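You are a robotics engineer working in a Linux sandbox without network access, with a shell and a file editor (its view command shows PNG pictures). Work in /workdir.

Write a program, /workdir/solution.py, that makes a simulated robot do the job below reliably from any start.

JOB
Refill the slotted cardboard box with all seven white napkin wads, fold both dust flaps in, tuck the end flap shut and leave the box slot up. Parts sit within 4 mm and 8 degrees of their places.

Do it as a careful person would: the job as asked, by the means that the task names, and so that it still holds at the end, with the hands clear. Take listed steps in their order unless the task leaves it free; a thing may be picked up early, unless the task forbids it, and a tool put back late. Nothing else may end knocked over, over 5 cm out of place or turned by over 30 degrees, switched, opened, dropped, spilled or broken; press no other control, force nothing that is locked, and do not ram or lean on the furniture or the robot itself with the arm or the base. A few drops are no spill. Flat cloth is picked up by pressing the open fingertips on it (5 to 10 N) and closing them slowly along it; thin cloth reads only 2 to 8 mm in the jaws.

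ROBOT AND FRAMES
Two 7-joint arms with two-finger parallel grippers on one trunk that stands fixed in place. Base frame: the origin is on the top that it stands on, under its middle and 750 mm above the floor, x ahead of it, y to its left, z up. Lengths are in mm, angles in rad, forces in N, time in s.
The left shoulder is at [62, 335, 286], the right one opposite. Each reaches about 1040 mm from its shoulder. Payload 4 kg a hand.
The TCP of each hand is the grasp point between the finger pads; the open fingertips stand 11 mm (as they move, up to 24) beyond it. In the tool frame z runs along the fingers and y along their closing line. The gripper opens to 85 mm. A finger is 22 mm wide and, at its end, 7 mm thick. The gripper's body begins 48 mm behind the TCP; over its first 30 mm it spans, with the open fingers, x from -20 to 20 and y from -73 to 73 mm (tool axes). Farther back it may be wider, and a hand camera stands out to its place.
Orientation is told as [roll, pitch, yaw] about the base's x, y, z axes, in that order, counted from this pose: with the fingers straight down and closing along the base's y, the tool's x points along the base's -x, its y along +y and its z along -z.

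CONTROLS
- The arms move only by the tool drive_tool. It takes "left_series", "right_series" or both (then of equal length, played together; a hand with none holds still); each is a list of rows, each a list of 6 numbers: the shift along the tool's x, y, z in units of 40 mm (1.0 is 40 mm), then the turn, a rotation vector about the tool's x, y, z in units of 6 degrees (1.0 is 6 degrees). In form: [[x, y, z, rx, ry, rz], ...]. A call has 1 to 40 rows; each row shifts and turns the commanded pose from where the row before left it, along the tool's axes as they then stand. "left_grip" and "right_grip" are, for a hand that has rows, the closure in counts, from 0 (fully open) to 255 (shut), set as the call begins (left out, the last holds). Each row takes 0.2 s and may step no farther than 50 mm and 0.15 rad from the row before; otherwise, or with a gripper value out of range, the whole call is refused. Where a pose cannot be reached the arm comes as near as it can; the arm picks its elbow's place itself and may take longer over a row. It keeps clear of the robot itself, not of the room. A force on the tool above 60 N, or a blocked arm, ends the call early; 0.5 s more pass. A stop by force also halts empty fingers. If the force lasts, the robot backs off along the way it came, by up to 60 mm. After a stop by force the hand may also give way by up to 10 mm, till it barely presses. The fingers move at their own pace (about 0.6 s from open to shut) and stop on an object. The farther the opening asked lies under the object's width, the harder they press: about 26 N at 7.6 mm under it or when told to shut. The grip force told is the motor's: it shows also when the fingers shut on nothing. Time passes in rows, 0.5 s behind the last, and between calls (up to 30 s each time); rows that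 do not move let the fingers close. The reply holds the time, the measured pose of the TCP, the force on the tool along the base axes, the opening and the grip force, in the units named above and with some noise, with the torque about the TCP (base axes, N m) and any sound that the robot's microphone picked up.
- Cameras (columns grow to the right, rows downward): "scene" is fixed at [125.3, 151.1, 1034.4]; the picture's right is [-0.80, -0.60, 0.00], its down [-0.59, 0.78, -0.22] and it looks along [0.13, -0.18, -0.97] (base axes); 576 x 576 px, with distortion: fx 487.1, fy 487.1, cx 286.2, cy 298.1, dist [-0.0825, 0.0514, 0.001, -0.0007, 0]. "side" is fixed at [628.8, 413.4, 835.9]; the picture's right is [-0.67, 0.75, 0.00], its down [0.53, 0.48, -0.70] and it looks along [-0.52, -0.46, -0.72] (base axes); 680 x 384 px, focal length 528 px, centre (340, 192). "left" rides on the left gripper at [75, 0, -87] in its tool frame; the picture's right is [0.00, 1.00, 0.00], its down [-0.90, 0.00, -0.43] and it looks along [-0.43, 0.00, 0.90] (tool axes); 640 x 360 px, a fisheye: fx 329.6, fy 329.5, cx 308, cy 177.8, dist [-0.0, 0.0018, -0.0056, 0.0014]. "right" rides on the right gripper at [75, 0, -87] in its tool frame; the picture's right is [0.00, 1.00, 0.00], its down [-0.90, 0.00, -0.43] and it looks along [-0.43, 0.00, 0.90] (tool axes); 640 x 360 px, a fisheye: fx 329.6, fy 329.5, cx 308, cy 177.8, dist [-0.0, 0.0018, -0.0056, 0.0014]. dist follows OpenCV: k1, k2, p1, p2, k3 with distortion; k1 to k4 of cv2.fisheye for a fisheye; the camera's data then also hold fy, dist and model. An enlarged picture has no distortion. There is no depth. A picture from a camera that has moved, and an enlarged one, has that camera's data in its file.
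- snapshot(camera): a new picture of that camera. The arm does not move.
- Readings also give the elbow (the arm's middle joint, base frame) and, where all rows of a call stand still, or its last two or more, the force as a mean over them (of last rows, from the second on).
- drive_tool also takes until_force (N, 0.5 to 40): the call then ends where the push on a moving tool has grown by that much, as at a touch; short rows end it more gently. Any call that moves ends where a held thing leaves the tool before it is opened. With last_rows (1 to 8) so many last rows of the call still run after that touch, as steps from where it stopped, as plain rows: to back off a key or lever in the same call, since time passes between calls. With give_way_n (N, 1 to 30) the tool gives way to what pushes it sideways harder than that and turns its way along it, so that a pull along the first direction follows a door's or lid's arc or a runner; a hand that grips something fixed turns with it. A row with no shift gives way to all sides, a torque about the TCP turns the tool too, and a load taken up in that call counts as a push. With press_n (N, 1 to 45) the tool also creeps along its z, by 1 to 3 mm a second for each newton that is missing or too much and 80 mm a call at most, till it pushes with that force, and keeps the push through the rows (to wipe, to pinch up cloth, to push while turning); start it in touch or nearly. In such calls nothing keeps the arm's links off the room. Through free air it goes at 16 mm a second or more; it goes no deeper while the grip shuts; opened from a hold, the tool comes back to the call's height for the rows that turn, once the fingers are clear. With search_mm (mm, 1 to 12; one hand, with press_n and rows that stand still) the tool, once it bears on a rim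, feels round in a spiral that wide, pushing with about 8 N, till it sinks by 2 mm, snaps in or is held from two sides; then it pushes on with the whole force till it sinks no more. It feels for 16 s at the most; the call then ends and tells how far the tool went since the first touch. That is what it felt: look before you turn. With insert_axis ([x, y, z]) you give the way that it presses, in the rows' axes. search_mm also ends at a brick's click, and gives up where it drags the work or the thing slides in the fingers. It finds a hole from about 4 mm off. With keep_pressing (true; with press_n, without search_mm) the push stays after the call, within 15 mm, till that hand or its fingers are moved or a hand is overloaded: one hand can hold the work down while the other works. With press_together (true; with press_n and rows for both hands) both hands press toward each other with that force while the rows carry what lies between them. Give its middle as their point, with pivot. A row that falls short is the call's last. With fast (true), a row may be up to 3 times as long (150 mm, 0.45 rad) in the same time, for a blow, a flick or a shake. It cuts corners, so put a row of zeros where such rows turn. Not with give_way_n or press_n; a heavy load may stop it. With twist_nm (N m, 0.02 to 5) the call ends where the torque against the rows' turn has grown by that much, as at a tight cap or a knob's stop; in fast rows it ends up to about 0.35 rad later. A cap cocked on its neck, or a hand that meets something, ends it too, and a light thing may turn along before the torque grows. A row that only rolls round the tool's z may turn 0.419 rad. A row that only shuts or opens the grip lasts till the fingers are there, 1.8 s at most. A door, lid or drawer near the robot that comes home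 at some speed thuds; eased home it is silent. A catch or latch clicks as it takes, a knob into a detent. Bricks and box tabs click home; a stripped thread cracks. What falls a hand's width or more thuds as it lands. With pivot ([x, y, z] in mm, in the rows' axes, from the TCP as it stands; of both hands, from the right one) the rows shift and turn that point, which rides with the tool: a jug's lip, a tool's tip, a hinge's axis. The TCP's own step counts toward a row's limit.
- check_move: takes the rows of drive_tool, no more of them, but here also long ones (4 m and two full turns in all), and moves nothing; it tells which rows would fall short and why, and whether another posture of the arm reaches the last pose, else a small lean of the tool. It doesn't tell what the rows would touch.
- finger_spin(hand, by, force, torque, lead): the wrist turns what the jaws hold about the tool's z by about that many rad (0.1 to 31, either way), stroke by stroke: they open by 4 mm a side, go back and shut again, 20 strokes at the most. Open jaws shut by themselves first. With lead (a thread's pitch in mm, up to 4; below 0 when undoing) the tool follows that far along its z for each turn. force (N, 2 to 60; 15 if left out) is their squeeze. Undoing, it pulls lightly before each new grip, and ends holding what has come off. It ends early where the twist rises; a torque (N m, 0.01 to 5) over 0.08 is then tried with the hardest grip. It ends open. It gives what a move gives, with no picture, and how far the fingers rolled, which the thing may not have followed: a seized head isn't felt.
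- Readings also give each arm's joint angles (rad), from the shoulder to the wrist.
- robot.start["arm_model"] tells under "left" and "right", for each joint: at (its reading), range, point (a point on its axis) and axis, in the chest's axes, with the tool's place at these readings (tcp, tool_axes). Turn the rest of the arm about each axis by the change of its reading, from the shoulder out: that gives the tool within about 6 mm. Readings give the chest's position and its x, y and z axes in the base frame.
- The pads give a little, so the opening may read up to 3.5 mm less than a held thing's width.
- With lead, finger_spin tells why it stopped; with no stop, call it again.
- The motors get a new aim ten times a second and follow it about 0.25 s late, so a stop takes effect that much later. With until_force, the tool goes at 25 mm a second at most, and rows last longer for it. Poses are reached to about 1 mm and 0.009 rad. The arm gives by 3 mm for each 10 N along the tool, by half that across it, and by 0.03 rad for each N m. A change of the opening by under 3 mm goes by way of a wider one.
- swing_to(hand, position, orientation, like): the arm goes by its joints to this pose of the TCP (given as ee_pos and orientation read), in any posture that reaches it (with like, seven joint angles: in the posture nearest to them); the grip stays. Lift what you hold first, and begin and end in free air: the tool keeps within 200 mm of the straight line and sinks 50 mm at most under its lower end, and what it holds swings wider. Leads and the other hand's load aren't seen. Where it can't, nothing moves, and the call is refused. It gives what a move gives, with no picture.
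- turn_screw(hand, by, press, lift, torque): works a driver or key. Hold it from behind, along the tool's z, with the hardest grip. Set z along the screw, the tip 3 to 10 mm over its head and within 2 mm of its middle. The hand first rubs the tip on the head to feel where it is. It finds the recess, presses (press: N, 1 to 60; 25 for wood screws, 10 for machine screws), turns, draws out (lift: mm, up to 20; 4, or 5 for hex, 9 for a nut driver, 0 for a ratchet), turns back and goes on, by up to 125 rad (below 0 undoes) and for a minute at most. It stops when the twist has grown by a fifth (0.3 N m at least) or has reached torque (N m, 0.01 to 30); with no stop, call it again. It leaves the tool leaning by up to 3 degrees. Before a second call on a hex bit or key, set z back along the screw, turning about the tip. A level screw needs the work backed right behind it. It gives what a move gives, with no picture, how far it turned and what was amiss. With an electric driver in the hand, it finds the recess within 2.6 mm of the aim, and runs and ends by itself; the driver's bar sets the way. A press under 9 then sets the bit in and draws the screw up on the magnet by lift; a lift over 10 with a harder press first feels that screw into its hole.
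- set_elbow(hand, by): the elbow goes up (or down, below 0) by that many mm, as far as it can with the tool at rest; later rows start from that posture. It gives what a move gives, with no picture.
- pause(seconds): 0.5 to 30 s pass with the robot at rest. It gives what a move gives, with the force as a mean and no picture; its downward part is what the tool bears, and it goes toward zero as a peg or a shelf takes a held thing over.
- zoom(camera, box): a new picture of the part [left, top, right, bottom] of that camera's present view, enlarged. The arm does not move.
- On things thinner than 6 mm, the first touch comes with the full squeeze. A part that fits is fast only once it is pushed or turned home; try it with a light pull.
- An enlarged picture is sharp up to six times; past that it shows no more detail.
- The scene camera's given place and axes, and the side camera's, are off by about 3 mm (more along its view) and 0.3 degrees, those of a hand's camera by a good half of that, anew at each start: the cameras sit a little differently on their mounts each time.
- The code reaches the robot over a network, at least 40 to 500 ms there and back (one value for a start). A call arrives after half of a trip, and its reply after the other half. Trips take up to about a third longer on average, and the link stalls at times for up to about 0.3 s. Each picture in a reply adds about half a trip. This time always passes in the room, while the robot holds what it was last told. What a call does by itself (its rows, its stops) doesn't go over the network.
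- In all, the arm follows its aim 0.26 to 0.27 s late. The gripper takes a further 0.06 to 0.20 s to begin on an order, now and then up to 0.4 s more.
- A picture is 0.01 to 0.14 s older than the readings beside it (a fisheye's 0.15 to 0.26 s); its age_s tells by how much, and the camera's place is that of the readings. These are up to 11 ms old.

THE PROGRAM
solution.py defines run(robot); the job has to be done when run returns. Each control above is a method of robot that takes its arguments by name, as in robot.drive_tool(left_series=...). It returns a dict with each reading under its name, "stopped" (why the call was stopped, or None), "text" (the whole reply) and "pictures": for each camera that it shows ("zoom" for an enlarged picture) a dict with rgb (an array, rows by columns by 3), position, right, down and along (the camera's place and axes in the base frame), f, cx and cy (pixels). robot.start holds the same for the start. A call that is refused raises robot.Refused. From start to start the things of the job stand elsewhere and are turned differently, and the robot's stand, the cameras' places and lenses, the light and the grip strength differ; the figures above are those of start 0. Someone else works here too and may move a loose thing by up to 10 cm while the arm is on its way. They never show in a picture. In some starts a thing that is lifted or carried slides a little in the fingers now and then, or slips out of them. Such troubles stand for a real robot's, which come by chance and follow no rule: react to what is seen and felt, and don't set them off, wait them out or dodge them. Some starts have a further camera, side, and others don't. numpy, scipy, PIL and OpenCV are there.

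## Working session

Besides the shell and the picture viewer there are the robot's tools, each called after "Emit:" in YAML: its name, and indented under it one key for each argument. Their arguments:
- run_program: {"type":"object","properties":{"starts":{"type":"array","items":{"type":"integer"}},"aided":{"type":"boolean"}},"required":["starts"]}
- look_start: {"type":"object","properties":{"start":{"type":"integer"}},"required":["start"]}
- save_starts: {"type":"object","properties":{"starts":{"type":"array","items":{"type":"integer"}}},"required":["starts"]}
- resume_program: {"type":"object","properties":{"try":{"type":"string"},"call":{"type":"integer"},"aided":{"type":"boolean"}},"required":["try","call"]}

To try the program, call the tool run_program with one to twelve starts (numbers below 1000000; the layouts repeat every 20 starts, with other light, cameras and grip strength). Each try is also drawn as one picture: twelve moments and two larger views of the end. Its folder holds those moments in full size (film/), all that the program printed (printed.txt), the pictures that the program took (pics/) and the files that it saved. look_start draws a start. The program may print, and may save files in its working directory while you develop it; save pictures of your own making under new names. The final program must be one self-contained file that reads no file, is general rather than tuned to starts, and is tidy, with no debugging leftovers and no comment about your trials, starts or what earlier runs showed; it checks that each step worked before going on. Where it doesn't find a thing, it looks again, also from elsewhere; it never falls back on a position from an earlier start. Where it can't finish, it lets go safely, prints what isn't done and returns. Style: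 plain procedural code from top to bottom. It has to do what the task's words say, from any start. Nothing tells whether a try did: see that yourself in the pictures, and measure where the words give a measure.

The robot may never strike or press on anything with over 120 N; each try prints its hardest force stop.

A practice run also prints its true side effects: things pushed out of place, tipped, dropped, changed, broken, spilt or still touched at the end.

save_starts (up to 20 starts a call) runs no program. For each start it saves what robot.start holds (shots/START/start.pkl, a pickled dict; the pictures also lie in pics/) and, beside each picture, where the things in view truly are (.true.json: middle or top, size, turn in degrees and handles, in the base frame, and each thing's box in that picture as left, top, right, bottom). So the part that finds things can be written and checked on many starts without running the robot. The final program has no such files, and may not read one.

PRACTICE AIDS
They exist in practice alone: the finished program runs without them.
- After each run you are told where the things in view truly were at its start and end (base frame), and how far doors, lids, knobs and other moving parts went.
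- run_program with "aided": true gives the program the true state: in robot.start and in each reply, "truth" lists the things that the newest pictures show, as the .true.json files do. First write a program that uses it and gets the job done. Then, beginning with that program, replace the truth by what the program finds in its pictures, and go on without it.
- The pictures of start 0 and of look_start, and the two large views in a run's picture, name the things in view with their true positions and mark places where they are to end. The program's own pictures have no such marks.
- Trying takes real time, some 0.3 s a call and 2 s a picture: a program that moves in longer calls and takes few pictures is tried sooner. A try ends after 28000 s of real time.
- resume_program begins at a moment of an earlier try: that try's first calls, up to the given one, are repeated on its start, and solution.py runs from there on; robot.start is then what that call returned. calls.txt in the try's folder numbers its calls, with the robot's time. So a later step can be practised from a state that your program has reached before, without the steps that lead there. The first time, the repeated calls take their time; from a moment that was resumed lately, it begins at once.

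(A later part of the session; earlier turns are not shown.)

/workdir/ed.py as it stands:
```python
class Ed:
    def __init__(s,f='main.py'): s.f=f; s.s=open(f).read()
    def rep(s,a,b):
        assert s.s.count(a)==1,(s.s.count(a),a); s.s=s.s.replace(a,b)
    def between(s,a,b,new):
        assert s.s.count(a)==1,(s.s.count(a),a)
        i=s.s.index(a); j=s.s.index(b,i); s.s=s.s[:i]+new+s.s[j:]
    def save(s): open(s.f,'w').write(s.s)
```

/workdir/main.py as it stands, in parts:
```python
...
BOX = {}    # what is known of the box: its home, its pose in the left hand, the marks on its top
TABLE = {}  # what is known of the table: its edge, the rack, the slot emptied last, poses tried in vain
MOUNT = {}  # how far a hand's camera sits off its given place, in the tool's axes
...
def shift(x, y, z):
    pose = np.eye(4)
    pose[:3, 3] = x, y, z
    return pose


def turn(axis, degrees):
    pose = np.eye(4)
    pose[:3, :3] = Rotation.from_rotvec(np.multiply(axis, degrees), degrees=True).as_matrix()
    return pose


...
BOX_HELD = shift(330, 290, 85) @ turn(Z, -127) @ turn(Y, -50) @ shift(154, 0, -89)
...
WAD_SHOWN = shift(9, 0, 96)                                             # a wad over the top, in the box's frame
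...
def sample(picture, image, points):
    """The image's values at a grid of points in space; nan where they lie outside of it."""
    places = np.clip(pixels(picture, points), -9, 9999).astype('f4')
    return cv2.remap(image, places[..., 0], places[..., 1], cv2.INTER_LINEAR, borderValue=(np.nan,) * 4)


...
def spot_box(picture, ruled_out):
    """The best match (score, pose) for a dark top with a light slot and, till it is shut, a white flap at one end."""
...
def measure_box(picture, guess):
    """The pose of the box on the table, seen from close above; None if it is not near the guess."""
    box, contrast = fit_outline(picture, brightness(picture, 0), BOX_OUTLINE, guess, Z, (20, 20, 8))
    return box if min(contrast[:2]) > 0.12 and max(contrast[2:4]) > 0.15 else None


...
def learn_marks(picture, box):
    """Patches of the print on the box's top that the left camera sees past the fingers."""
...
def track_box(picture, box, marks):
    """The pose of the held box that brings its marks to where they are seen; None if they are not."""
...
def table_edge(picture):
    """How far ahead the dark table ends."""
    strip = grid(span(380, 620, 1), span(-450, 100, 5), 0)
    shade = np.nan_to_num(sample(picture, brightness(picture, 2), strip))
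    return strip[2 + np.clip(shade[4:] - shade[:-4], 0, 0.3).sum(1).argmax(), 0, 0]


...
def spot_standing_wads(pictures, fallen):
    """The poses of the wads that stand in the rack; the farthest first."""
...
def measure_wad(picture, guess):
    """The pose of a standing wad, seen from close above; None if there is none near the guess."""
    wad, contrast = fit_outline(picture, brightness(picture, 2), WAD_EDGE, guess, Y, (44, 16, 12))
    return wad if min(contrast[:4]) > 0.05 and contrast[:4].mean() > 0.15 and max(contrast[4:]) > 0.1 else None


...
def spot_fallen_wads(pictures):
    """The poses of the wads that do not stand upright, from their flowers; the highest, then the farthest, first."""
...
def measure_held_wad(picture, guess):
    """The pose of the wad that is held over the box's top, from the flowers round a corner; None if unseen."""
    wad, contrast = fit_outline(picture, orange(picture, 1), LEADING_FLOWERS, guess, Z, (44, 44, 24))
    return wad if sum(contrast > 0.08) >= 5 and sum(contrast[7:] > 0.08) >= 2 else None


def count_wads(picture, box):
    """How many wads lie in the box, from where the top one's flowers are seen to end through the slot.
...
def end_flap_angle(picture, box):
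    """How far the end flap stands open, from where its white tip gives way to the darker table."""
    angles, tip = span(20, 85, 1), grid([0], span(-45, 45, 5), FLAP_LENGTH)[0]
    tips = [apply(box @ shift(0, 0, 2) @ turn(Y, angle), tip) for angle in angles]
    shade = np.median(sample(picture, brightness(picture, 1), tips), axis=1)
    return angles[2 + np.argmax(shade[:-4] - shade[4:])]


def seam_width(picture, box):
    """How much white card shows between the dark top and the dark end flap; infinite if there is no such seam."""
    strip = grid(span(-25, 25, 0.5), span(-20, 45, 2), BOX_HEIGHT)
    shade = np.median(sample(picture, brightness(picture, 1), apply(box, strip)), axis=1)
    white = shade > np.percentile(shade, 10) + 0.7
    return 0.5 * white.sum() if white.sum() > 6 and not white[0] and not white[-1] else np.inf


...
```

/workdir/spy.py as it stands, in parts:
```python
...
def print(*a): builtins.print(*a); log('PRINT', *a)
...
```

```bash
cd /workdir && cat > t_crash.py <<'E'
import glob, json, numpy as np, traceback
from PIL import Image
import main as M
def load(f):
    d=json.load(open(f[:-4]+'.json')); d={k:np.array(v) if isinstance(v,list) and k!='dist' else v for k,v in d.items()}
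    d['rgb']=np.array(Image.open(f).convert('RGB')); return d
if __name__=='__main__':
    ps=[load(f) for f in sorted(glob.glob('runs/061_start122/pics/*_right.png'))[1:]]
    try: print(M.spot_fallen_wads(ps))
    except Exception as e: print('EXC', repr(e))
    M.TABLE['edge']=M.table_edge(max(ps,key=lambda p:p['position'][0])); print(M.TABLE, [w[:2,3].round() for w in M.spot_standing_wads(ps,[])])
E
python3 t_crash.py
python3 - <<'E'
from ed import Ed
e=Ed()
e.rep("""            _, spin, place = cv2.solvePnP(known, seen[:, :2] / seen[:, 2:], np.eye(3), None, flags=cv2.SOLVEPNP_IPPE)
            if 50 < np.linalg.norm(place) < 1000 and np.isfinite(spin).all():
""","""            slopes = seen[:, :2] / seen[:, 2:]
            solved, spin, place = cv2.solvePnP(known, slopes, np.eye(3), None, flags=cv2.SOLVEPNP_IPPE)
            if solved and 50 < np.linalg.norm(place) < 1000 and np.isfinite(spin).all():
""")
e.rep("""    return [(i, j, view[i - 12:i + 13, j - 12:j + 13]) for j, i in corners[:, 0].astype(int)]
""","""    if corners is None:
        return []
    return [(i, j, view[i - 12:i + 13, j - 12:j + 13]) for j, i in corners[:, 0].astype(int)]
""")
e.save()
E
python3 t_crash.py; nproc
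```

```text
EXC TypeError("unsupported operand type(s) for *: 'NoneType' and 'NoneType'")
{'edge': np.float64(501.0)} [array([ 396., -225.]), array([ 354., -223.]), array([ 312., -219.]), array([ 272., -217.]), array([ 230., -212.]), array([ 188., -210.]), array([ 148., -208.])]
[]
{'edge': np.float64(501.0)} [array([ 396., -225.]), array([ 354., -223.]), array([ 312., -219.]), array([ 272., -217.]), array([ 230., -212.]), array([ 188., -210.]), array([ 148., -208.])]
2
```

```bash
cd /workdir && diff main_v10.py main.py; cat > t_fuzz.py <<'E'
import glob, sys, time, random, traceback, warnings, collections, numpy as np, cv2
import main as M
from main import *
from t_crash import load
warnings.simplefilter('error')
seed=int(sys.argv[1]); random.seed(seed); rng=np.random.default_rng(seed)
runs=sorted(glob.glob('runs/061_*')+glob.glob('runs/049_*'))
def spoil(p):
    k=random.random(); im=p['rgb'].astype('f4')
    if k<0.03: im*=0
    elif k<0.06: im=im*0+255
    else: im=cv2.GaussianBlur(im,(0,0),rng.uniform(0.1,1.2))*rng.uniform(0.6,1.4)*rng.uniform(0.85,1.15,3)+rng.normal(0,rng.uniform(0,9),im.shape)
    return {**p,'rgb':np.clip(im,0,255).astype('u1')}
errs=collections.Counter(); n=collections.Counter()
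def tryit(name,f):
    n[name]+=1
    try: return f()
    except Exception as e:
        tb=traceback.extract_tb(sys.exc_info()[2]); t=[x for x in tb if x.filename.endswith('main.py')]
        errs[(name,t[-1].name if t else '',t[-1].lineno if t else 0,repr(e)[:90])]+=1
t0=time.time(); TABLE.update(edge=500); TABLE['tried in vain']=[]
while time.time()-t0<240:
    r=random.choice(runs); R=sorted(glob.glob(r+'/pics/*_right.png')); L=sorted(glob.glob(r+'/pics/*_left.png'))
    ps=[spoil(load(f)) for f in (R[1:8] if random.random()<0.7 else random.sample(R,5))]
    fallen=tryit('fallen',lambda:spot_fallen_wads(ps)) or []
    n['ghosts']+=len(fallen)
    if random.random()<0.15: tryit('standing',lambda:spot_standing_wads(ps[:2],fallen))
    tryit('edge',lambda:table_edge(ps[0]))
    for _ in range(2):
        p=spoil(load(random.choice(L+R))); box=random.choice([BOX_HELD,shift(178,-9,0)@turn(Z,-92),shift(600,-400,0)])
        marks=tryit('learn',lambda:learn_marks(p,box)) or []
        q=spoil(load(random.choice(L)))
        tryit('track',lambda:track_box(random.choice([p,q]),box,marks)); tryit('count',lambda:count_wads(q,box))
        tryit('angle',lambda:end_flap_angle(p,box)); tryit('seam',lambda:seam_width(p,box)); tryit('box',lambda:measure_box(p,box))
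        if random.random()<0.1:
            tryit('held',lambda:measure_held_wad(p,box@WAD_SHOWN)); tryit('spot',lambda:spot_box(p,[])); tryit('wad',lambda:measure_wad(p,shift(300,-200,61)@turn(Z,90)@turn(X,90)))
print(dict(n)); [print(k,v) for k,v in errs.items()]
E
(OMP_NUM_THREADS=1 python3 t_fuzz.py 1 > f1.txt 2>&1 &) ; OMP_NUM_THREADS=1 python3 t_fuzz.py 2 > f2.txt 2>&1; sleep 10; cat f1.txt f2.txt
```

```text
353a354,355
>     if corners is None:
>         return []
482,483c484,486
<             _, spin, place = cv2.solvePnP(known, seen[:, :2] / seen[:, 2:], np.eye(3), None, flags=cv2.SOLVEPNP_IPPE)
<             if 50 < np.linalg.norm(place) < 1000 and np.isfinite(spin).all():
---
>             slopes = seen[:, :2] / seen[:, 2:]
>             solved, spin, place = cv2.solvePnP(known, slopes, np.eye(3), None, flags=cv2.SOLVEPNP_IPPE)
>             if solved and 50 < np.linalg.norm(place) < 1000 and np.isfinite(spin).all():
Exception ignored in: <_io.FileIO name='runs/049_start112/pics/030_right.json' mode='rb' closefd=True>
Traceback (most recent call last):
  File "/workdir/t_crash.py", line 5, in load
    d=json.load(open(f[:-4]+'.json')); d={k:np.array(v) if isinstance(v,list) and k!='dist' else v for k,v in d.items()}
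ResourceWarning: unclosed file <_io.TextIOWrapper name='runs/049_start112/pics/030_right.json' mode='r' encoding='UTF-8'>
Exception ignored in: <_io.FileIO name='runs/049_start112/pics/033_right.json' mode='rb' closefd=True>
Traceback (most recent call last):
  File "/workdir/t_crash.py", line 5, in load
    d=json.load(open(f[:-4]+'.json')); d={k:np.array(v) if isinstance(v,list) and k!='dist' else v for k,v in d.items()}
ResourceWarning: unclosed file <_io.TextIOWrapper name='runs/049_start112/pics/033_right.json' mode='r' encoding='UTF-8'>
Exception ignored in: <_io.FileIO name='runs/049_start112/pics/035_right.json' mode='rb' closefd=True>
Traceback (most recent call last):
  File "/workdir/t_crash.py", line 5, in load
    d=json.load(open(f[:-4]+'.json')); d={k:np.array(v) if isinstance(v,list) and k!='dist' else v for k,v in d.items()}
ResourceWarning: unclosed file <_io.TextIOWrapper name='runs/049_start112/pics/035_right.json' mode='r' encoding='UTF-8'>
Exception ignored in: <_io.FileIO name='runs/049_start112/pics/037_right.json' mode='rb' closefd=True>
Traceback (most recent call last):
  File "/workdir/t_crash.py", line 5, in load
    d=json.load(open(f[:-4]+'.json')); d={k:np.array(v) if isinstance(v,list) and k!='dist' else v for k,v in d.items()}
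ResourceWarning: unclosed file <_io.TextIOWrapper name='runs/049_start112/pics/037_right.json' mode='r' encoding='UTF-8'>
Exception ignored in: <_io.FileIO name='runs/049_start112/pics/040_right.json' mode='rb' closefd=True>
Traceback (most recent call last):
  File "/workdir/t_crash.py", line 5, in load
    d=json.load(open(f[:-4]+'.json')); d={k:np.array(v) if isinstance(v,list) and k!='dist' else v for k,v in d.items()}
ResourceWarning: unclosed file <_io.TextIOWrapper name='runs/049_start112/pics/040_right.json' mode='r' encoding='UTF-8'>
Exception ignored in: <_io.FileIO name='runs/049_start112/pics/042_right.json' mode='rb' closefd=True>
Traceback (most recent call last):
  File "/workdir/t_crash.py", line 5, in load
    d=json.load(open(f[:-4]+'.json')); d={k:np.array(v) if isinstance(v,list) and k!='dist' else v for k,v in d.items()}
ResourceWarning: unclosed file <_io.TextIOWrapper name='runs/049_start112/pics/042_right.json' mode='r' encoding='UTF-8'>
Exception ignored in: <_io.FileIO name='runs/049_start112/pics/044_right.json' mode='rb' closefd=True>
Traceback (most recent call last):
  File "/workdir/t_crash.py", line 5, in load
    d=json.load(open(f[:-4]+'.json')); d={k:np.array(v) if isinstance(v,list) and k!='dist' else v for k,v in d.items()}
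ResourceWarning: unclosed file <_io.TextIOWrapper name='runs/049_start112/pics/044_right.json' mode='r' encoding='UTF-8'>
Exception ignored in: <_io.FileIO name='runs/049_start112/pics/231_right.json' mode='rb' closefd=True>
Traceback (most recent call last):
  File "/workdir/t_crash.py", line 5, in load
    d=json.load(open(f[:-4]+'.json')); d={k:np.array(v) if isinstance(v,list) and k!='dist' else v for k,v in d.items()}
ResourceWarning: unclosed file <_io.TextIOWrapper name='runs/049_start112/pics/231_right.json' mode='r' encoding='UTF-8'>
Exception ignored in: <_io.FileIO name='runs/049_start112/pics/222_left.json' mode='rb' closefd=True>
Traceback (most recent call last):
  File "/workdir/t_crash.py", line 5, in load
    d=json.load(open(f[:-4]+'.json')); d={k:np.array(v) if isinstance(v,list) and k!='dist' else v for k,v in d.items()}
ResourceWarning: unclosed file <_io.TextIOWrapper name='runs/049_start112/pics/222_left.json' mode='r' encoding='UTF-8'>
Exception ignored in: <_io.FileIO name='runs/049_start112/pics/100_left.json' mode='rb' closefd=True>
Traceback (most recent call last):
  File "/workdir/t_crash.py", line 5, in load
    d=json.load(open(f[:-4]+'.json')); d={k:np.array(v) if isinstance(v,list) and k!='dist' else v for k,v in d.items()}
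ResourceWarning: unclosed file <_io.TextIOWrapper name='runs/049_start112/pics/100_left.json' mode='r' encoding='UTF-8'>
Exception ignored in: <_io.FileIO name='runs/049_start112/pics/205_left.json' mode='rb' closefd=True>
Traceback (most recent call last):
  File "/workdir/t_crash.py", line 5, in load
    d=json.load(open(f[:-4]+'.json')); d={k:np.array(v) if isinstance(v,list) and k!='dist' else v for k,v in d.items()}
ResourceWarning: unclosed file <_io.TextIOWrapper name='runs/049_start112/pics/205_left.json' mode='r' encoding='UTF-8'>
Exception ignored in: <_io.FileIO name='runs/049_start108/pics/033_right.json' mode='rb' closefd=True>
Traceback (most recent call last):
  File "/workdir/t_crash.py", line 5, in load
    d=json.load(open(f[:-4]+'.json')); d={k:np.array(v) if isinstance(v,list) and k!='dist' else v for k,v in d.items()}
ResourceWarning: unclosed file <_io.TextIOWrapper name='runs/049_start108/pics/033_right.json' mode='r' encoding='UTF-8'>
Exception ignored in: <_io.FileIO name='runs/049_start108/pics/035_right.json' mode='rb' closefd=True>
Traceback (most recent call last):
  File "/workdir/t_crash.py", line 5, in load
    d=json.load(open(f[:-4]+'.json')); d={k:np.array(v) if isinstance(v,list) and k!='dist' else v for k,v in d.items()}
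ResourceWarning: unclosed file <_io.TextIOWrapper name='runs/049_start108/pics/035_right.json' mode='r' encoding='UTF-8'>
Exception ignored in: <_io.FileIO name='runs/049_start108/pics/038_right.json' mode='rb' closefd=True>
Traceback (most recent call last):
  File "/workdir/t_crash.py", line 5, in load
    d=json.load(open(f[:-4]+'.json')); d={k:np.array(v) if isinstance(v,list) and k!='dist' else v for k,v in d.items()}
ResourceWarning: unclosed file <_io.TextIOWrapper name='runs/049_start108/pics/038_right.json' mode='r' encoding='UTF-8'>
Exception ignored in: <_io.FileIO name='runs/049_start108/pics/040_right.json' mode='rb' closefd=True>
Traceback (most recent call last):
  File "/workdir/t_crash.py", line 5, in load
    d=json.load(open(f[:-4]+'.json')); d={k:np.array(v) if isinstance(v,list) and k!='dist' else v for k,v in d.items()}
ResourceWarning: unclosed file <_io.TextIOWrapper name='runs/049_start108/pics/040_right.json' mode='r' encoding='UTF-8'>
Exception ignored in: <_io.FileIO name='runs/049_start108/pics/042_right.json' mode='rb' closefd=True>
Traceback (most recent call last):
  File "/workdir/t_crash.py", line 5, in load
    d=json.load(open(f[:-4]+'.json')); d={k:np.array(v) if isinstance(v,list) and k!='dist' else v for k,v in d.items()}
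ResourceWarning: unclosed file <_io.TextIOWrapper name='runs/049_start108/pics/042_right.json' mode='r' encoding='UTF-8'>
Exception ignored in: <_io.FileIO name='runs/049_start108/pics/045_right.json' mode='rb' closefd=True>
Traceback (most recent call last):
  File "/workdir/t_crash.py", line 5, in load
    d=json.load(open(f[:-4]+'.json')); d={k:np.array(v) if isinstance(v,list) and k!='dist' else v for k,v in d.items()}
ResourceWarning: unclosed file <_io.TextIOWrapper name='runs/049_start108/pics/045_right.json' mode='r' encoding='UTF-8'>
Exception ignored in: <_io.FileIO name='runs/049_start108/pics/047_right.json' mode='rb' closefd=True>
Traceback (most recent call last):
  File "/workdir/t_crash.py", line 5, in load
    d=json.load(open(f[:-4]+'.json')); d={k:np.array(v) if isinstance(v,list) and k!='dist' else v for k,v in d.items()}
ResourceWarning: unclosed file <_io.TextIOWrapper name='runs/049_start108/pics/047_right.json' mode='r' encoding='UTF-8'>
Exception ignored in: <_io.FileIO name='runs/049_start108/pics/156_left.json' mode='rb' closefd=True>
Traceback (most recent call last):
  File "/workdir/t_crash.py", line 5, in load
    d=json.load(open(f[:-4]+'.json')); d={k:np.array(v) if isinstance(v,list) and k!='dist' else v for k,v in d.items()}
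ResourceWarning: unclosed file <_io.TextIOWrapper name='runs/049_start108/pics/156_left.json' mode='r' encoding='UTF-8'>
Exception ignored in: <_io.FileIO name='runs/049_start108/pics/083_left.json' mode='rb' closefd=True>
Traceback (most recent call last):
  File "/workdir/t_crash.py", line 5, in load
    d=json.load(open(f[:-4]+'.json')); d={k:np.array(v) if isinstance(v,list) and k!='dist' else v for k,v in d.items()}
ResourceWarning: unclosed file <_io.TextIOWrapper name='runs/049_start108/pics/083_left.json' mode='r' encoding='UTF-8'>
Exception ignored in: <_io.FileIO name='runs/049_start108/pics/094_right.json' mode='rb' closefd=True>
Traceback (most recent call last):
  File "/workdir/t_crash.py", line 5, in load
    d=json.load(open(f[:-4]+'.json')); d={k:np.array(v) if isinstance(v,list) and k!='dist' else v for k,v in d.items()}
ResourceWarning: unclosed file <_io.TextIOWrapper name='runs/049_start108/pics/094_right.json' mode='r' encoding='UTF-8'>
Exception ignored in: <_io.FileIO name='runs/049_start108/pics/245_left.json' mode='rb' closefd=True>
Traceback (most recent call last):
  File "/workdir/t_crash.py", line 5, in load
    d=json.load(open(f[:-4]+'.json')); d={k:np.array(v) if isinstance(v,list) and k!='dist' else v for k,v in d.items()}
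ResourceWarning: unclosed file <_io.TextIOWrapper name='runs/049_start108/pics/245_left.json' mode='r' encoding='UTF-8'>
Exception ignored in: <_io.FileIO name='runs/061_start120/pics/227_right.json' mode='rb' closefd=True>
Traceback (most recent call last):
  File "/workdir/t_crash.py", line 5, in load
    d=json.load(open(f[:-4]+'.json')); d={k:np.array(v) if isinstance(v,list) and k!='dist' else v for k,v in d.items()}
ResourceWarning: unclosed file <_io.TextIOWrapper name='runs/061_start120/pics/227_right.json' mode='r' encoding='UTF-8'>
Exception ignored in: <_io.FileIO name='runs/061_start120/pics/161_right.json' mode='rb' closefd=True>
Traceback (most recent call last):
  File "/workdir/t_crash.py", line 5, in load
    d=json.load(open(f[:-4]+'.json')); d={k:np.array(v) if isinstance(v,list) and k!='dist' else v for k,v in d.items()}
ResourceWarning: unclosed file <_io.TextIOWrapper name='runs/061_start120/pics/161_right.json' mode='r' encoding='UTF-8'>
Exception ignored in: <_io.FileIO name='runs/061_start120/pics/051_right.json' mode='rb' closefd=True>
Traceback (most recent call last):
  File "/workdir/t_crash.py", line 5, in load
    d=json.load(open(f[:-4]+'.json')); d={k:np.array(v) if isinstance(v,list) and k!='dist' else v for k,v in d.items()}
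ResourceWarning: unclosed file <_io.TextIOWrapper name='runs/061_start120/pics/051_right.json' mode='r' encoding='UTF-8'>
Exception ignored in: <_io.FileIO name='runs/061_start120/pics/216_right.json' mode='rb' closefd=True>
Traceback (most recent call last):
  File "/workdir/t_crash.py", line 5, in load
    d=json.load(open(f[:-4]+'.json')); d={k:np.array(v) if isinstance(v,list) and k!='dist' else v for k,v in d.items()}
ResourceWarning: unclosed file <_io.TextIOWrapper name='runs/061_start120/pics/216_right.json' mode='r' encoding='UTF-8'>
Exception ignored in: <_io.FileIO name='runs/061_start120/pics/097_right.json' mode='rb' closefd=True>
Traceback (most recent call last):
  File "/workdir/t_crash.py", line 5, in load
    d=json.load(open(f[:-4]+'.json')); d={k:np.array(v) if isinstance(v,list) and k!='dist' else v for k,v in d.items()}
ResourceWarning: unclosed file <_io.TextIOWrapper name='runs/061_start120/pics/097_right.json' mode='r' encoding='UTF-8'>
Exception ignored in: <_io.FileIO name='runs/061_start120/pics/140_right.json' mode='rb' closefd=True>
Traceback (most recent call last):
  File "/workdir/t_crash.py", line 5, in load
    d=json.load(open(f[:-4]+'.json')); d={k:np.array(v) if isinstance(v,list) and k!='dist' else v for k,v in d.items()}
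ResourceWarning: unclosed file <_io.TextIOWrapper name='runs/061_start120/pics/140_right.json' mode='r' encoding='UTF-8'>
Exception ignored in: <_io.FileIO name='runs/061_start120/pics/146_left.json' mode='rb' closefd=True>
Traceback (most recent call last):
  File "/workdir/t_crash.py", line 5, in load
    d=json.load(open(f[:-4]+'.json')); d={k:np.array(v) if isinstance(v,list) and k!='dist' else v for k,v in d.items()}
ResourceWarning: unclosed file <_io.TextIOWrapper name='runs/061_start120/pics/146_left.json' mode='r' encoding='UTF-8'>
Exception ignored in: <_io.FileIO name='runs/061_start120/pics/181_right.json' mode='rb' closefd=True>
Traceback (most recent call last):
  File "/workdir/t_crash.py", line 5, in load
    d=json.load(open(f[:-4]+'.json')); d={k:np.array(v) if isinstance(v,list) and k!='dist' else v for k,v in d.items()}
ResourceWarning: unclosed file <_io.TextIOWrapper name='runs/061_start120/pics/181_right.json' mode='r' encoding='UTF-8'>
Exception ignored in: <_io.FileIO name='runs/061_start120/pics/136_left.json' mode='rb' closefd=True>
Traceback (most recent call last):
  File "/workdir/t_crash.py", line 5, in load
    d=json.load(open(f[:-4]+'.json')); d={k:np.array(v) if isinstance(v,list) and k!='dist' else v for k,v in d.items()}
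ResourceWarning: unclosed file <_io.TextIOWrapper name='runs/061_start120/pics/136_left.json' mode='r' encoding='UTF-8'>
Exception ignored in: <_io.FileIO name='runs/061_start126/pics/119_right.json' mode='rb' closefd=True>
Traceback (most recent call last):
  File "/workdir/t_crash.py", line 5, in load
    d=json.load(open(f[:-4]+'.json')); d={k:np.array(v) if isinstance(v,list) and k!='dist' else v for k,v in d.items()}
ResourceWarning: unclosed file <_io.TextIOWrapper name='runs/061_start126/pics/119_right.json' mode='r' encoding='UTF-8'>
Exception ignored in: <_io.FileIO name='runs/061_start126/pics/186_right.json' mode='rb' closefd=True>
Traceback (most recent call last):
  File "/workdir/t_crash.py", line 5, in load
    d=json.load(open(f[:-4]+'.json')); d={k:np.array(v) if isinstance(v,list) and k!='dist' else v for k,v in d.items()}
ResourceWarning: unclosed file <_io.TextIOWrapper name='runs/061_start126/pics/186_right.json' mode='r' encoding='UTF-8'>
Exception ignored in: <_io.FileIO name='runs/061_start126/pics/000_right.json' mode='rb' closefd=True>
Traceback (most recent call last):
  File "/workdir/t_crash.py", line 5, in load
    d=json.load(open(f[:-4]+'.json')); d={k:np.array(v) if isinstance(v,list) and k!='dist' else v for k,v in d.items()}
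ResourceWarning: unclosed file <_io.TextIOWrapper name='runs/061_start126/pics/000_right.json' mode='r' encoding='UTF-8'>
< truncated lines 182-22165 >
...rkdir/t_crash.py", line 5, in load
    d=json.load(open(f[:-4]+'.json')); d={k:np.array(v) if isinstance(v,list) and k!='dist' else v for k,v in d.items()}
ResourceWarning: unclosed file <_io.TextIOWrapper name='runs/049_start109/pics/035_right.json' mode='r' encoding='UTF-8'>
Exception ignored in: <_io.FileIO name='runs/049_start109/pics/011_left.json' mode='rb' closefd=True>
Traceback (most recent call last):
  File "/workdir/t_crash.py", line 5, in load
    d=json.load(open(f[:-4]+'.json')); d={k:np.array(v) if isinstance(v,list) and k!='dist' else v for k,v in d.items()}
ResourceWarning: unclosed file <_io.TextIOWrapper name='runs/049_start109/pics/011_left.json' mode='r' encoding='UTF-8'>
Exception ignored in: <_io.FileIO name='runs/049_start109/pics/116_right.json' mode='rb' closefd=True>
Traceback (most recent call last):
  File "/workdir/t_crash.py", line 5, in load
    d=json.load(open(f[:-4]+'.json')); d={k:np.array(v) if isinstance(v,list) and k!='dist' else v for k,v in d.items()}
ResourceWarning: unclosed file <_io.TextIOWrapper name='runs/049_start109/pics/116_right.json' mode='r' encoding='UTF-8'>
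Exception ignored in: <_io.FileIO name='runs/049_start109/pics/000_left.json' mode='rb' closefd=True>
Traceback (most recent call last):
  File "/workdir/t_crash.py", line 5, in load
    d=json.load(open(f[:-4]+'.json')); d={k:np.array(v) if isinstance(v,list) and k!='dist' else v for k,v in d.items()}
ResourceWarning: unclosed file <_io.TextIOWrapper name='runs/049_start109/pics/000_left.json' mode='r' encoding='UTF-8'>
Exception ignored in: <_io.FileIO name='runs/061_start123/pics/033_right.json' mode='rb' closefd=True>
Traceback (most recent call last):
  File "/workdir/t_crash.py", line 5, in load
    d=json.load(open(f[:-4]+'.json')); d={k:np.array(v) if isinstance(v,list) and k!='dist' else v for k,v in d.items()}
ResourceWarning: unclosed file <_io.TextIOWrapper name='runs/061_start123/pics/033_right.json' mode='r' encoding='UTF-8'>
Exception ignored in: <_io.FileIO name='runs/061_start123/pics/035_right.json' mode='rb' closefd=True>
Traceback (most recent call last):
  File "/workdir/t_crash.py", line 5, in load
    d=json.load(open(f[:-4]+'.json')); d={k:np.array(v) if isinstance(v,list) and k!='dist' else v for k,v in d.items()}
ResourceWarning: unclosed file <_io.TextIOWrapper name='runs/061_start123/pics/035_right.json' mode='r' encoding='UTF-8'>
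Exception ignored in: <_io.FileIO name='runs/061_start123/pics/038_right.json' mode='rb' closefd=True>
Traceback (most recent call last):
  File "/workdir/t_crash.py", line 5, in load
    d=json.load(open(f[:-4]+'.json')); d={k:np.array(v) if isinstance(v,list) and k!='dist' else v for k,v in d.items()}
ResourceWarning: unclosed file <_io.TextIOWrapper name='runs/061_start123/pics/038_right.json' mode='r' encoding='UTF-8'>
Exception ignored in: <_io.FileIO name='runs/061_start123/pics/040_right.json' mode='rb' closefd=True>
Traceback (most recent call last):
  File "/workdir/t_crash.py", line 5, in load
    d=json.load(open(f[:-4]+'.json')); d={k:np.array(v) if isinstance(v,list) and k!='dist' else v for k,v in d.items()}
ResourceWarning: unclosed file <_io.TextIOWrapper name='runs/061_start123/pics/040_right.json' mode='r' encoding='UTF-8'>
Exception ignored in: <_io.FileIO name='runs/061_start123/pics/043_right.json' mode='rb' closefd=True>
Traceback (most recent call last):
  File "/workdir/t_crash.py", line 5, in load
    d=json.load(open(f[:-4]+'.json')); d={k:np.array(v) if isinstance(v,list) and k!='dist' else v for k,v in d.items()}
ResourceWarning: unclosed file <_io.TextIOWrapper name='runs/061_start123/pics/043_right.json' mode='r' encoding='UTF-8'>
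Exception ignored in: <_io.FileIO name='runs/061_start123/pics/045_right.json' mode='rb' closefd=True>
Traceback (most recent call last):
  File "/workdir/t_crash.py", line 5, in load
    d=json.load(open(f[:-4]+'.json')); d={k:np.array(v) if isinstance(v,list) and k!='dist' else v for k,v in d.items()}
ResourceWarning: unclosed file <_io.TextIOWrapper name='runs/061_start123/pics/045_right.json' mode='r' encoding='UTF-8'>
Exception ignored in: <_io.FileIO name='runs/061_start123/pics/048_right.json' mode='rb' closefd=True>
Traceback (most recent call last):
  File "/workdir/t_crash.py", line 5, in load
    d=json.load(open(f[:-4]+'.json')); d={k:np.array(v) if isinstance(v,list) and k!='dist' else v for k,v in d.items()}
ResourceWarning: unclosed file <_io.TextIOWrapper name='runs/061_start123/pics/048_right.json' mode='r' encoding='UTF-8'>
Exception ignored in: <_io.FileIO name='runs/061_start123/pics/089_left.json' mode='rb' closefd=True>
Traceback (most recent call last):
  File "/workdir/t_crash.py", line 5, in load
    d=json.load(open(f[:-4]+'.json')); d={k:np.array(v) if isinstance(v,list) and k!='dist' else v for k,v in d.items()}
ResourceWarning: unclosed file <_io.TextIOWrapper name='runs/061_start123/pics/089_left.json' mode='r' encoding='UTF-8'>
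Exception ignored in: <_io.FileIO name='runs/061_start123/pics/160_left.json' mode='rb' closefd=True>
Traceback (most recent call last):
  File "/workdir/t_crash.py", line 5, in load
    d=json.load(open(f[:-4]+'.json')); d={k:np.array(v) if isinstance(v,list) and k!='dist' else v for k,v in d.items()}
ResourceWarning: unclosed file <_io.TextIOWrapper name='runs/061_start123/pics/160_left.json' mode='r' encoding='UTF-8'>
Exception ignored in: <_io.FileIO name='runs/061_start123/pics/197_left.json' mode='rb' closefd=True>
Traceback (most recent call last):
  File "/workdir/t_crash.py", line 5, in load
    d=json.load(open(f[:-4]+'.json')); d={k:np.array(v) if isinstance(v,list) and k!='dist' else v for k,v in d.items()}
ResourceWarning: unclosed file <_io.TextIOWrapper name='runs/061_start123/pics/197_left.json' mode='r' encoding='UTF-8'>
Exception ignored in: <_io.FileIO name='runs/061_start123/pics/153_left.json' mode='rb' closefd=True>
Traceback (most recent call last):
  File "/workdir/t_crash.py", line 5, in load
    d=json.load(open(f[:-4]+'.json')); d={k:np.array(v) if isinstance(v,list) and k!='dist' else v for k,v in d.items()}
ResourceWarning: unclosed file <_io.TextIOWrapper name='runs/061_start123/pics/153_left.json' mode='r' encoding='UTF-8'>
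Exception ignored in: <_io.FileIO name='runs/049_start108/pics/184_right.json' mode='rb' closefd=True>
Traceback (most recent call last):
  File "/workdir/t_crash.py", line 5, in load
    d=json.load(open(f[:-4]+'.json')); d={k:np.array(v) if isinstance(v,list) and k!='dist' else v for k,v in d.items()}
ResourceWarning: unclosed file <_io.TextIOWrapper name='runs/049_start108/pics/184_right.json' mode='r' encoding='UTF-8'>
Exception ignored in: <_io.FileIO name='runs/049_start108/pics/139_right.json' mode='rb' closefd=True>
Traceback (most recent call last):
  File "/workdir/t_crash.py", line 5, in load
    d=json.load(open(f[:-4]+'.json')); d={k:np.array(v) if isinstance(v,list) and k!='dist' else v for k,v in d.items()}
ResourceWarning: unclosed file <_io.TextIOWrapper name='runs/049_start108/pics/139_right.json' mode='r' encoding='UTF-8'>
Exception ignored in: <_io.FileIO name='runs/049_start108/pics/045_right.json' mode='rb' closefd=True>
Traceback (most recent call last):
  File "/workdir/t_crash.py", line 5, in load
    d=json.load(open(f[:-4]+'.json')); d={k:np.array(v) if isinstance(v,list) and k!='dist' else v for k,v in d.items()}
ResourceWarning: unclosed file <_io.TextIOWrapper name='runs/049_start108/pics/045_right.json' mode='r' encoding='UTF-8'>
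Exception ignored in: <_io.FileIO name='runs/049_start108/pics/242_right.json' mode='rb' closefd=True>
Traceback (most recent call last):
  File "/workdir/t_crash.py", line 5, in load
    d=json.load(open(f[:-4]+'.json')); d={k:np.array(v) if isinstance(v,list) and k!='dist' else v for k,v in d.items()}
ResourceWarning: unclosed file <_io.TextIOWrapper name='runs/049_start108/pics/242_right.json' mode='r' encoding='UTF-8'>
Exception ignored in: <_io.FileIO name='runs/049_start108/pics/042_right.json' mode='rb' closefd=True>
Traceback (most recent call last):
  File "/workdir/t_crash.py", line 5, in load
    d=json.load(open(f[:-4]+'.json')); d={k:np.array(v) if isinstance(v,list) and k!='dist' else v for k,v in d.items()}
ResourceWarning: unclosed file <_io.TextIOWrapper name='runs/049_start108/pics/042_right.json' mode='r' encoding='UTF-8'>
Exception ignored in: <_io.FileIO name='runs/049_start108/pics/230_right.json' mode='rb' closefd=True>
Traceback (most recent call last):
  File "/workdir/t_crash.py", line 5, in load
    d=json.load(open(f[:-4]+'.json')); d={k:np.array(v) if isinstance(v,list) and k!='dist' else v for k,v in d.items()}
ResourceWarning: unclosed file <_io.TextIOWrapper name='runs/049_start108/pics/230_right.json' mode='r' encoding='UTF-8'>
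Exception ignored in: <_io.FileIO name='runs/049_start108/pics/061_left.json' mode='rb' closefd=True>
Traceback (most recent call last):
  File "/workdir/t_crash.py", line 5, in load
    d=json.load(open(f[:-4]+'.json')); d={k:np.array(v) if isinstance(v,list) and k!='dist' else v for k,v in d.items()}
ResourceWarning: unclosed file <_io.TextIOWrapper name='runs/049_start108/pics/061_left.json' mode='r' encoding='UTF-8'>
Exception ignored in: <_io.FileIO name='runs/049_start108/pics/091_left.json' mode='rb' closefd=True>
Traceback (most recent call last):
  File "/workdir/t_crash.py", line 5, in load
    d=json.load(open(f[:-4]+'.json')); d={k:np.array(v) if isinstance(v,list) and k!='dist' else v for k,v in d.items()}
ResourceWarning: unclosed file <_io.TextIOWrapper name='runs/049_start108/pics/091_left.json' mode='r' encoding='UTF-8'>
Exception ignored in: <_io.FileIO name='runs/049_start108/pics/204_left.json' mode='rb' closefd=True>
Traceback (most recent call last):
  File "/workdir/t_crash.py", line 5, in load
    d=json.load(open(f[:-4]+'.json')); d={k:np.array(v) if isinstance(v,list) and k!='dist' else v for k,v in d.items()}
ResourceWarning: unclosed file <_io.TextIOWrapper name='runs/049_start108/pics/204_left.json' mode='r' encoding='UTF-8'>
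Exception ignored in: <_io.FileIO name='runs/061_start138/pics/065_right.json' mode='rb' closefd=True>
Traceback (most recent call last):
  File "/workdir/t_crash.py", line 5, in load
    d=json.load(open(f[:-4]+'.json')); d={k:np.array(v) if isinstance(v,list) and k!='dist' else v for k,v in d.items()}
ResourceWarning: unclosed file <_io.TextIOWrapper name='runs/061_start138/pics/065_right.json' mode='r' encoding='UTF-8'>
Exception ignored in: <_io.FileIO name='runs/061_start138/pics/068_right.json' mode='rb' closefd=True>
Traceback (most recent call last):
  File "/workdir/t_crash.py", line 5, in load
    d=json.load(open(f[:-4]+'.json')); d={k:np.array(v) if isinstance(v,list) and k!='dist' else v for k,v in d.items()}
ResourceWarning: unclosed file <_io.TextIOWrapper name='runs/061_start138/pics/068_right.json' mode='r' encoding='UTF-8'>
Exception ignored in: <_io.FileIO name='runs/061_start138/pics/070_right.json' mode='rb' closefd=True>
Traceback (most recent call last):
  File "/workdir/t_crash.py", line 5, in load
    d=json.load(open(f[:-4]+'.json')); d={k:np.array(v) if isinstance(v,list) and k!='dist' else v for k,v in d.items()}
ResourceWarning: unclosed file <_io.TextIOWrapper name='runs/061_start138/pics/070_right.json' mode='r' encoding='UTF-8'>
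Exception ignored in: <_io.FileIO name='runs/061_start138/pics/072_right.json' mode='rb' closefd=True>
Traceback (most recent call last):
  File "/workdir/t_crash.py", line 5, in load
    d=json.load(open(f[:-4]+'.json')); d={k:np.array(v) if isinstance(v,list) and k!='dist' else v for k,v in d.items()}
ResourceWarning: unclosed file <_io.TextIOWrapper name='runs/061_start138/pics/072_right.json' mode='r' encoding='UTF-8'>
Exception ignored in: <_io.FileIO name='runs/061_start138/pics/075_right.json' mode='rb' closefd=True>
Traceback (most recent call last):
  File "/workdir/t_crash.py", line 5, in load
    d=json.load(open(f[:-4]+'.json')); d={k:np.array(v) if isinstance(v,list) and k!='dist' else v for k,v in d.items()}
ResourceWarning: unclosed file <_io.TextIOWrapper name='runs/061_start138/pics/075_right.json' mode='r' encoding='UTF-8'>
Exception ignored in: <_io.FileIO name='runs/061_start138/pics/077_right.json' mode='rb' closefd=True>
Traceback (most recent call last):
  File "/workdir/t_crash.py", line 5, in load
    d=json.load(open(f[:-4]+'.json')); d={k:np.array(v) if isinstance(v,list) and k!='dist' else v for k,v in d.items()}
ResourceWarning: unclosed file <_io.TextIOWrapper name='runs/061_start138/pics/077_right.json' mode='r' encoding='UTF-8'>
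Exception ignored in: <_io.FileIO name='runs/061_start138/pics/079_right.json' mode='rb' closefd=True>
Traceback (most recent call last):
  File "/workdir/t_crash.py", line 5, in load
    d=json.load(open(f[:-4]+'.json')); d={k:np.array(v) if isinstance(v,list) and k!='dist' else v for k,v in d.items()}
ResourceWarning: unclosed file <_io.TextIOWrapper name='runs/061_start138/pics/079_right.json' mode='r' encoding='UTF-8'>
Exception ignored in: <_io.FileIO name='runs/061_start138/pics/034_left.json' mode='rb' closefd=True>
Traceback (most recent call last):
  File "/workdir/t_crash.py", line 5, in load
    d=json.load(open(f[:-4]+'.json')); d={k:np.array(v) if isinstance(v,list) and k!='dist' else v for k,v in d.items()}
ResourceWarning: unclosed file <_io.TextIOWrapper name='runs/061_start138/pics/034_left.json' mode='r' encoding='UTF-8'>
Exception ignored in: <_io.FileIO name='runs/061_start138/pics/110_left.json' mode='rb' closefd=True>
Traceback (most recent call last):
  File "/workdir/t_crash.py", line 5, in load
    d=json.load(open(f[:-4]+'.json')); d={k:np.array(v) if isinstance(v,list) and k!='dist' else v for k,v in d.items()}
ResourceWarning: unclosed file <_io.TextIOWrapper name='runs/061_start138/pics/110_left.json' mode='r' encoding='UTF-8'>
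Exception ignored in: <_io.FileIO name='runs/061_start138/pics/117_left.json' mode='rb' closefd=True>
Traceback (most recent call last):
  File "/workdir/t_crash.py", line 5, in load
    d=json.load(open(f[:-4]+'.json')); d={k:np.array(v) if isinstance(v,list) and k!='dist' else v for k,v in d.items()}
ResourceWarning: unclosed file <_io.TextIOWrapper name='runs/061_start138/pics/117_left.json' mode='r' encoding='UTF-8'>
Exception ignored in: <_io.FileIO name='runs/061_start138/pics/225_left.json' mode='rb' closefd=True>
Traceback (most recent call last):
  File "/workdir/t_crash.py", line 5, in load
    d=json.load(open(f[:-4]+'.json')); d={k:np.array(v) if isinstance(v,list) and k!='dist' else v for k,v in d.items()}
ResourceWarning: unclosed file <_io.TextIOWrapper name='runs/061_start138/pics/225_left.json' mode='r' encoding='UTF-8'>
{'fallen': 218, 'ghosts': 26, 'edge': 218, 'learn': 436, 'track': 436, 'count': 436, 'angle': 436, 'seam': 436, 'box': 436, 'held': 42, 'spot': 42, 'wad': 42, 'standing': 32}
```

View /workdir/runs/061_start139/film.png

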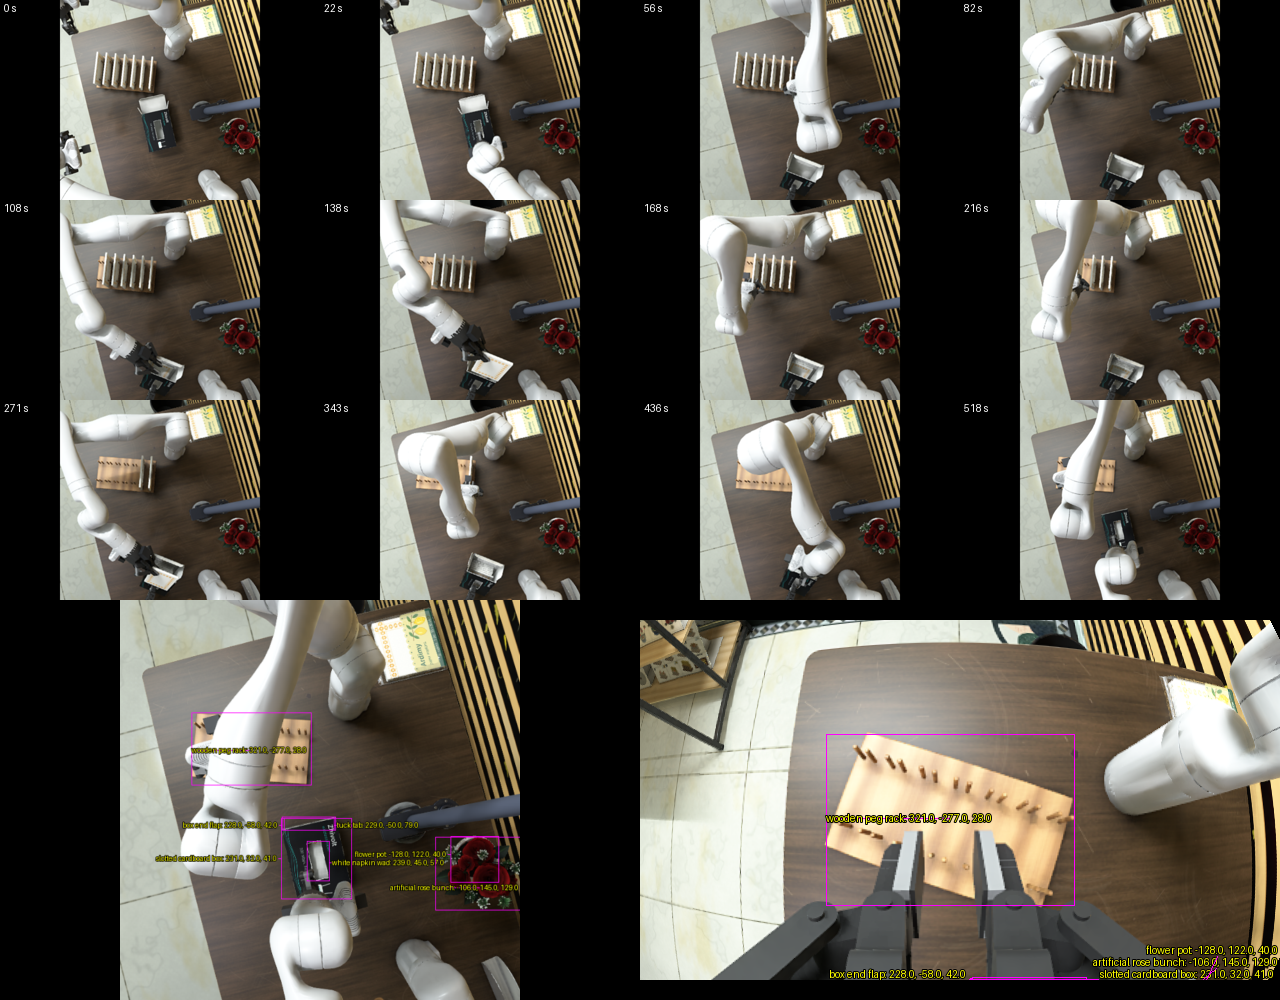

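```bash
cd /workdir && grep -h -e "^{" -e "^(" f1.txt f2.txt | cut -c1-220 | head -20
cat > t_rack.py <<'E'
import glob, sys, numpy as np
from main import *
from t_crash import load
for r in sys.argv[1:]:
    ps=[(f,load(f)) for f in sorted(glob.glob(r+'/pics/*_right.png'))[1:]]
    TABLE['edge']=600
    w0=spot_standing_wads([p for f,p in ps[:7]],[])
    print(r, len(w0), w0[-1][:2,3].round())
    for f,p in ps[7:]:
        if p['position'][1]<-60:
            ws=spot_standing_wads([p],[])
            print('  ',f[-13:-10],p['position'].round(),[w[:2,3].round().astype(int).tolist() for w in ws[:3]])
E
python3 t_rack.py runs/061_start127 2>&1 | head -20
```

```text
{'fallen': 213, 'ghosts': 14, 'edge': 213, 'learn': 426, 'track': 426, 'count': 426, 'angle': 426, 'seam': 426, 'box': 426, 'held': 44, 'spot': 44, 'wad': 44, 'standing': 34}
{'fallen': 218, 'ghosts': 26, 'edge': 218, 'learn': 436, 'track': 436, 'count': 436, 'angle': 436, 'seam': 436, 'box': 436, 'held': 42, 'spot': 42, 'wad': 42, 'standing': 32}
runs/061_start127 7 [ 211. -210.]
   052 [ 453. -123.  294.] [[459, -179], [417, -186], [377, -188]]
   075 [ 411. -129.  292.] [[419, -184], [379, -192], [337, -192]]
   098 [ 371. -133.  294.] [[379, -188], [339, -194], [298, -198]]
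   120 [ 330. -139.  293.] [[341, -192], [303, -212], [260, -202]]
   141 [ 293. -140.  293.] [[302, -198], [261, -204], [219, -207]]
   161 [ 254. -144.  293.] [[262, -202], [222, -209]]
   182 [ 215. -154.  292.] [[225, -208]]
```

```bash
cd /workdir && python3 - <<'E'
from ed import Ed
e=Ed()
e.rep("TUCKING = [(44.5, 5.5, 17, 55), (44.5, 6, 10.5, 55), (44.5, 8.5, 7.5, 55), (44.5, 10, 4, 55),","TUCKING = [(44.5, 4.5, 17, 55), (44.5, 5, 10.5, 55), (44.5, 7.7, 7.5, 55), (44.5, 9.6, 4, 55),")
e.rep("""    except (Trouble, robot.Refused) as trouble:
        print(f'Stopped:""","""    except Exception as trouble:    # whatever went wrong, nothing is left in the hands
        print(f'Stopped:""")
e.save()
E
awk 'length>120' main.py; tail -28 main.py; cp main.py main_v11.py; cp main.py solution.py; python3 -c "import solution"
```

```text
# ---------------------------------------------------------------- the job

def let_go(robot):
    for step in (clear_right_hand, put_wad_back, release_box):
        try:
            step(robot)
        except (Trouble, robot.Refused) as trouble:
            print(f'While letting go: {trouble}.')


def run(robot):
    NOW.update(robot.start)
    to_do = ['filling the box', 'folding the dust flaps', 'tucking the end flap', 'leaving the box slot up']
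    try:
        fill_box(robot)
        del to_do[0]
        fold_dust_flaps(robot)
        del to_do[0]
        tuck_end_flap(robot)
        del to_do[0]
        clear_right_hand(robot)
        put_box_back(robot)
        print('The box is filled, shut and lies slot up.')
    except Exception as trouble:    # whatever went wrong, nothing is left in the hands
        print(f'Stopped: {trouble}. Not done: {", ".join(to_do)}.')
        let_go(robot)
```

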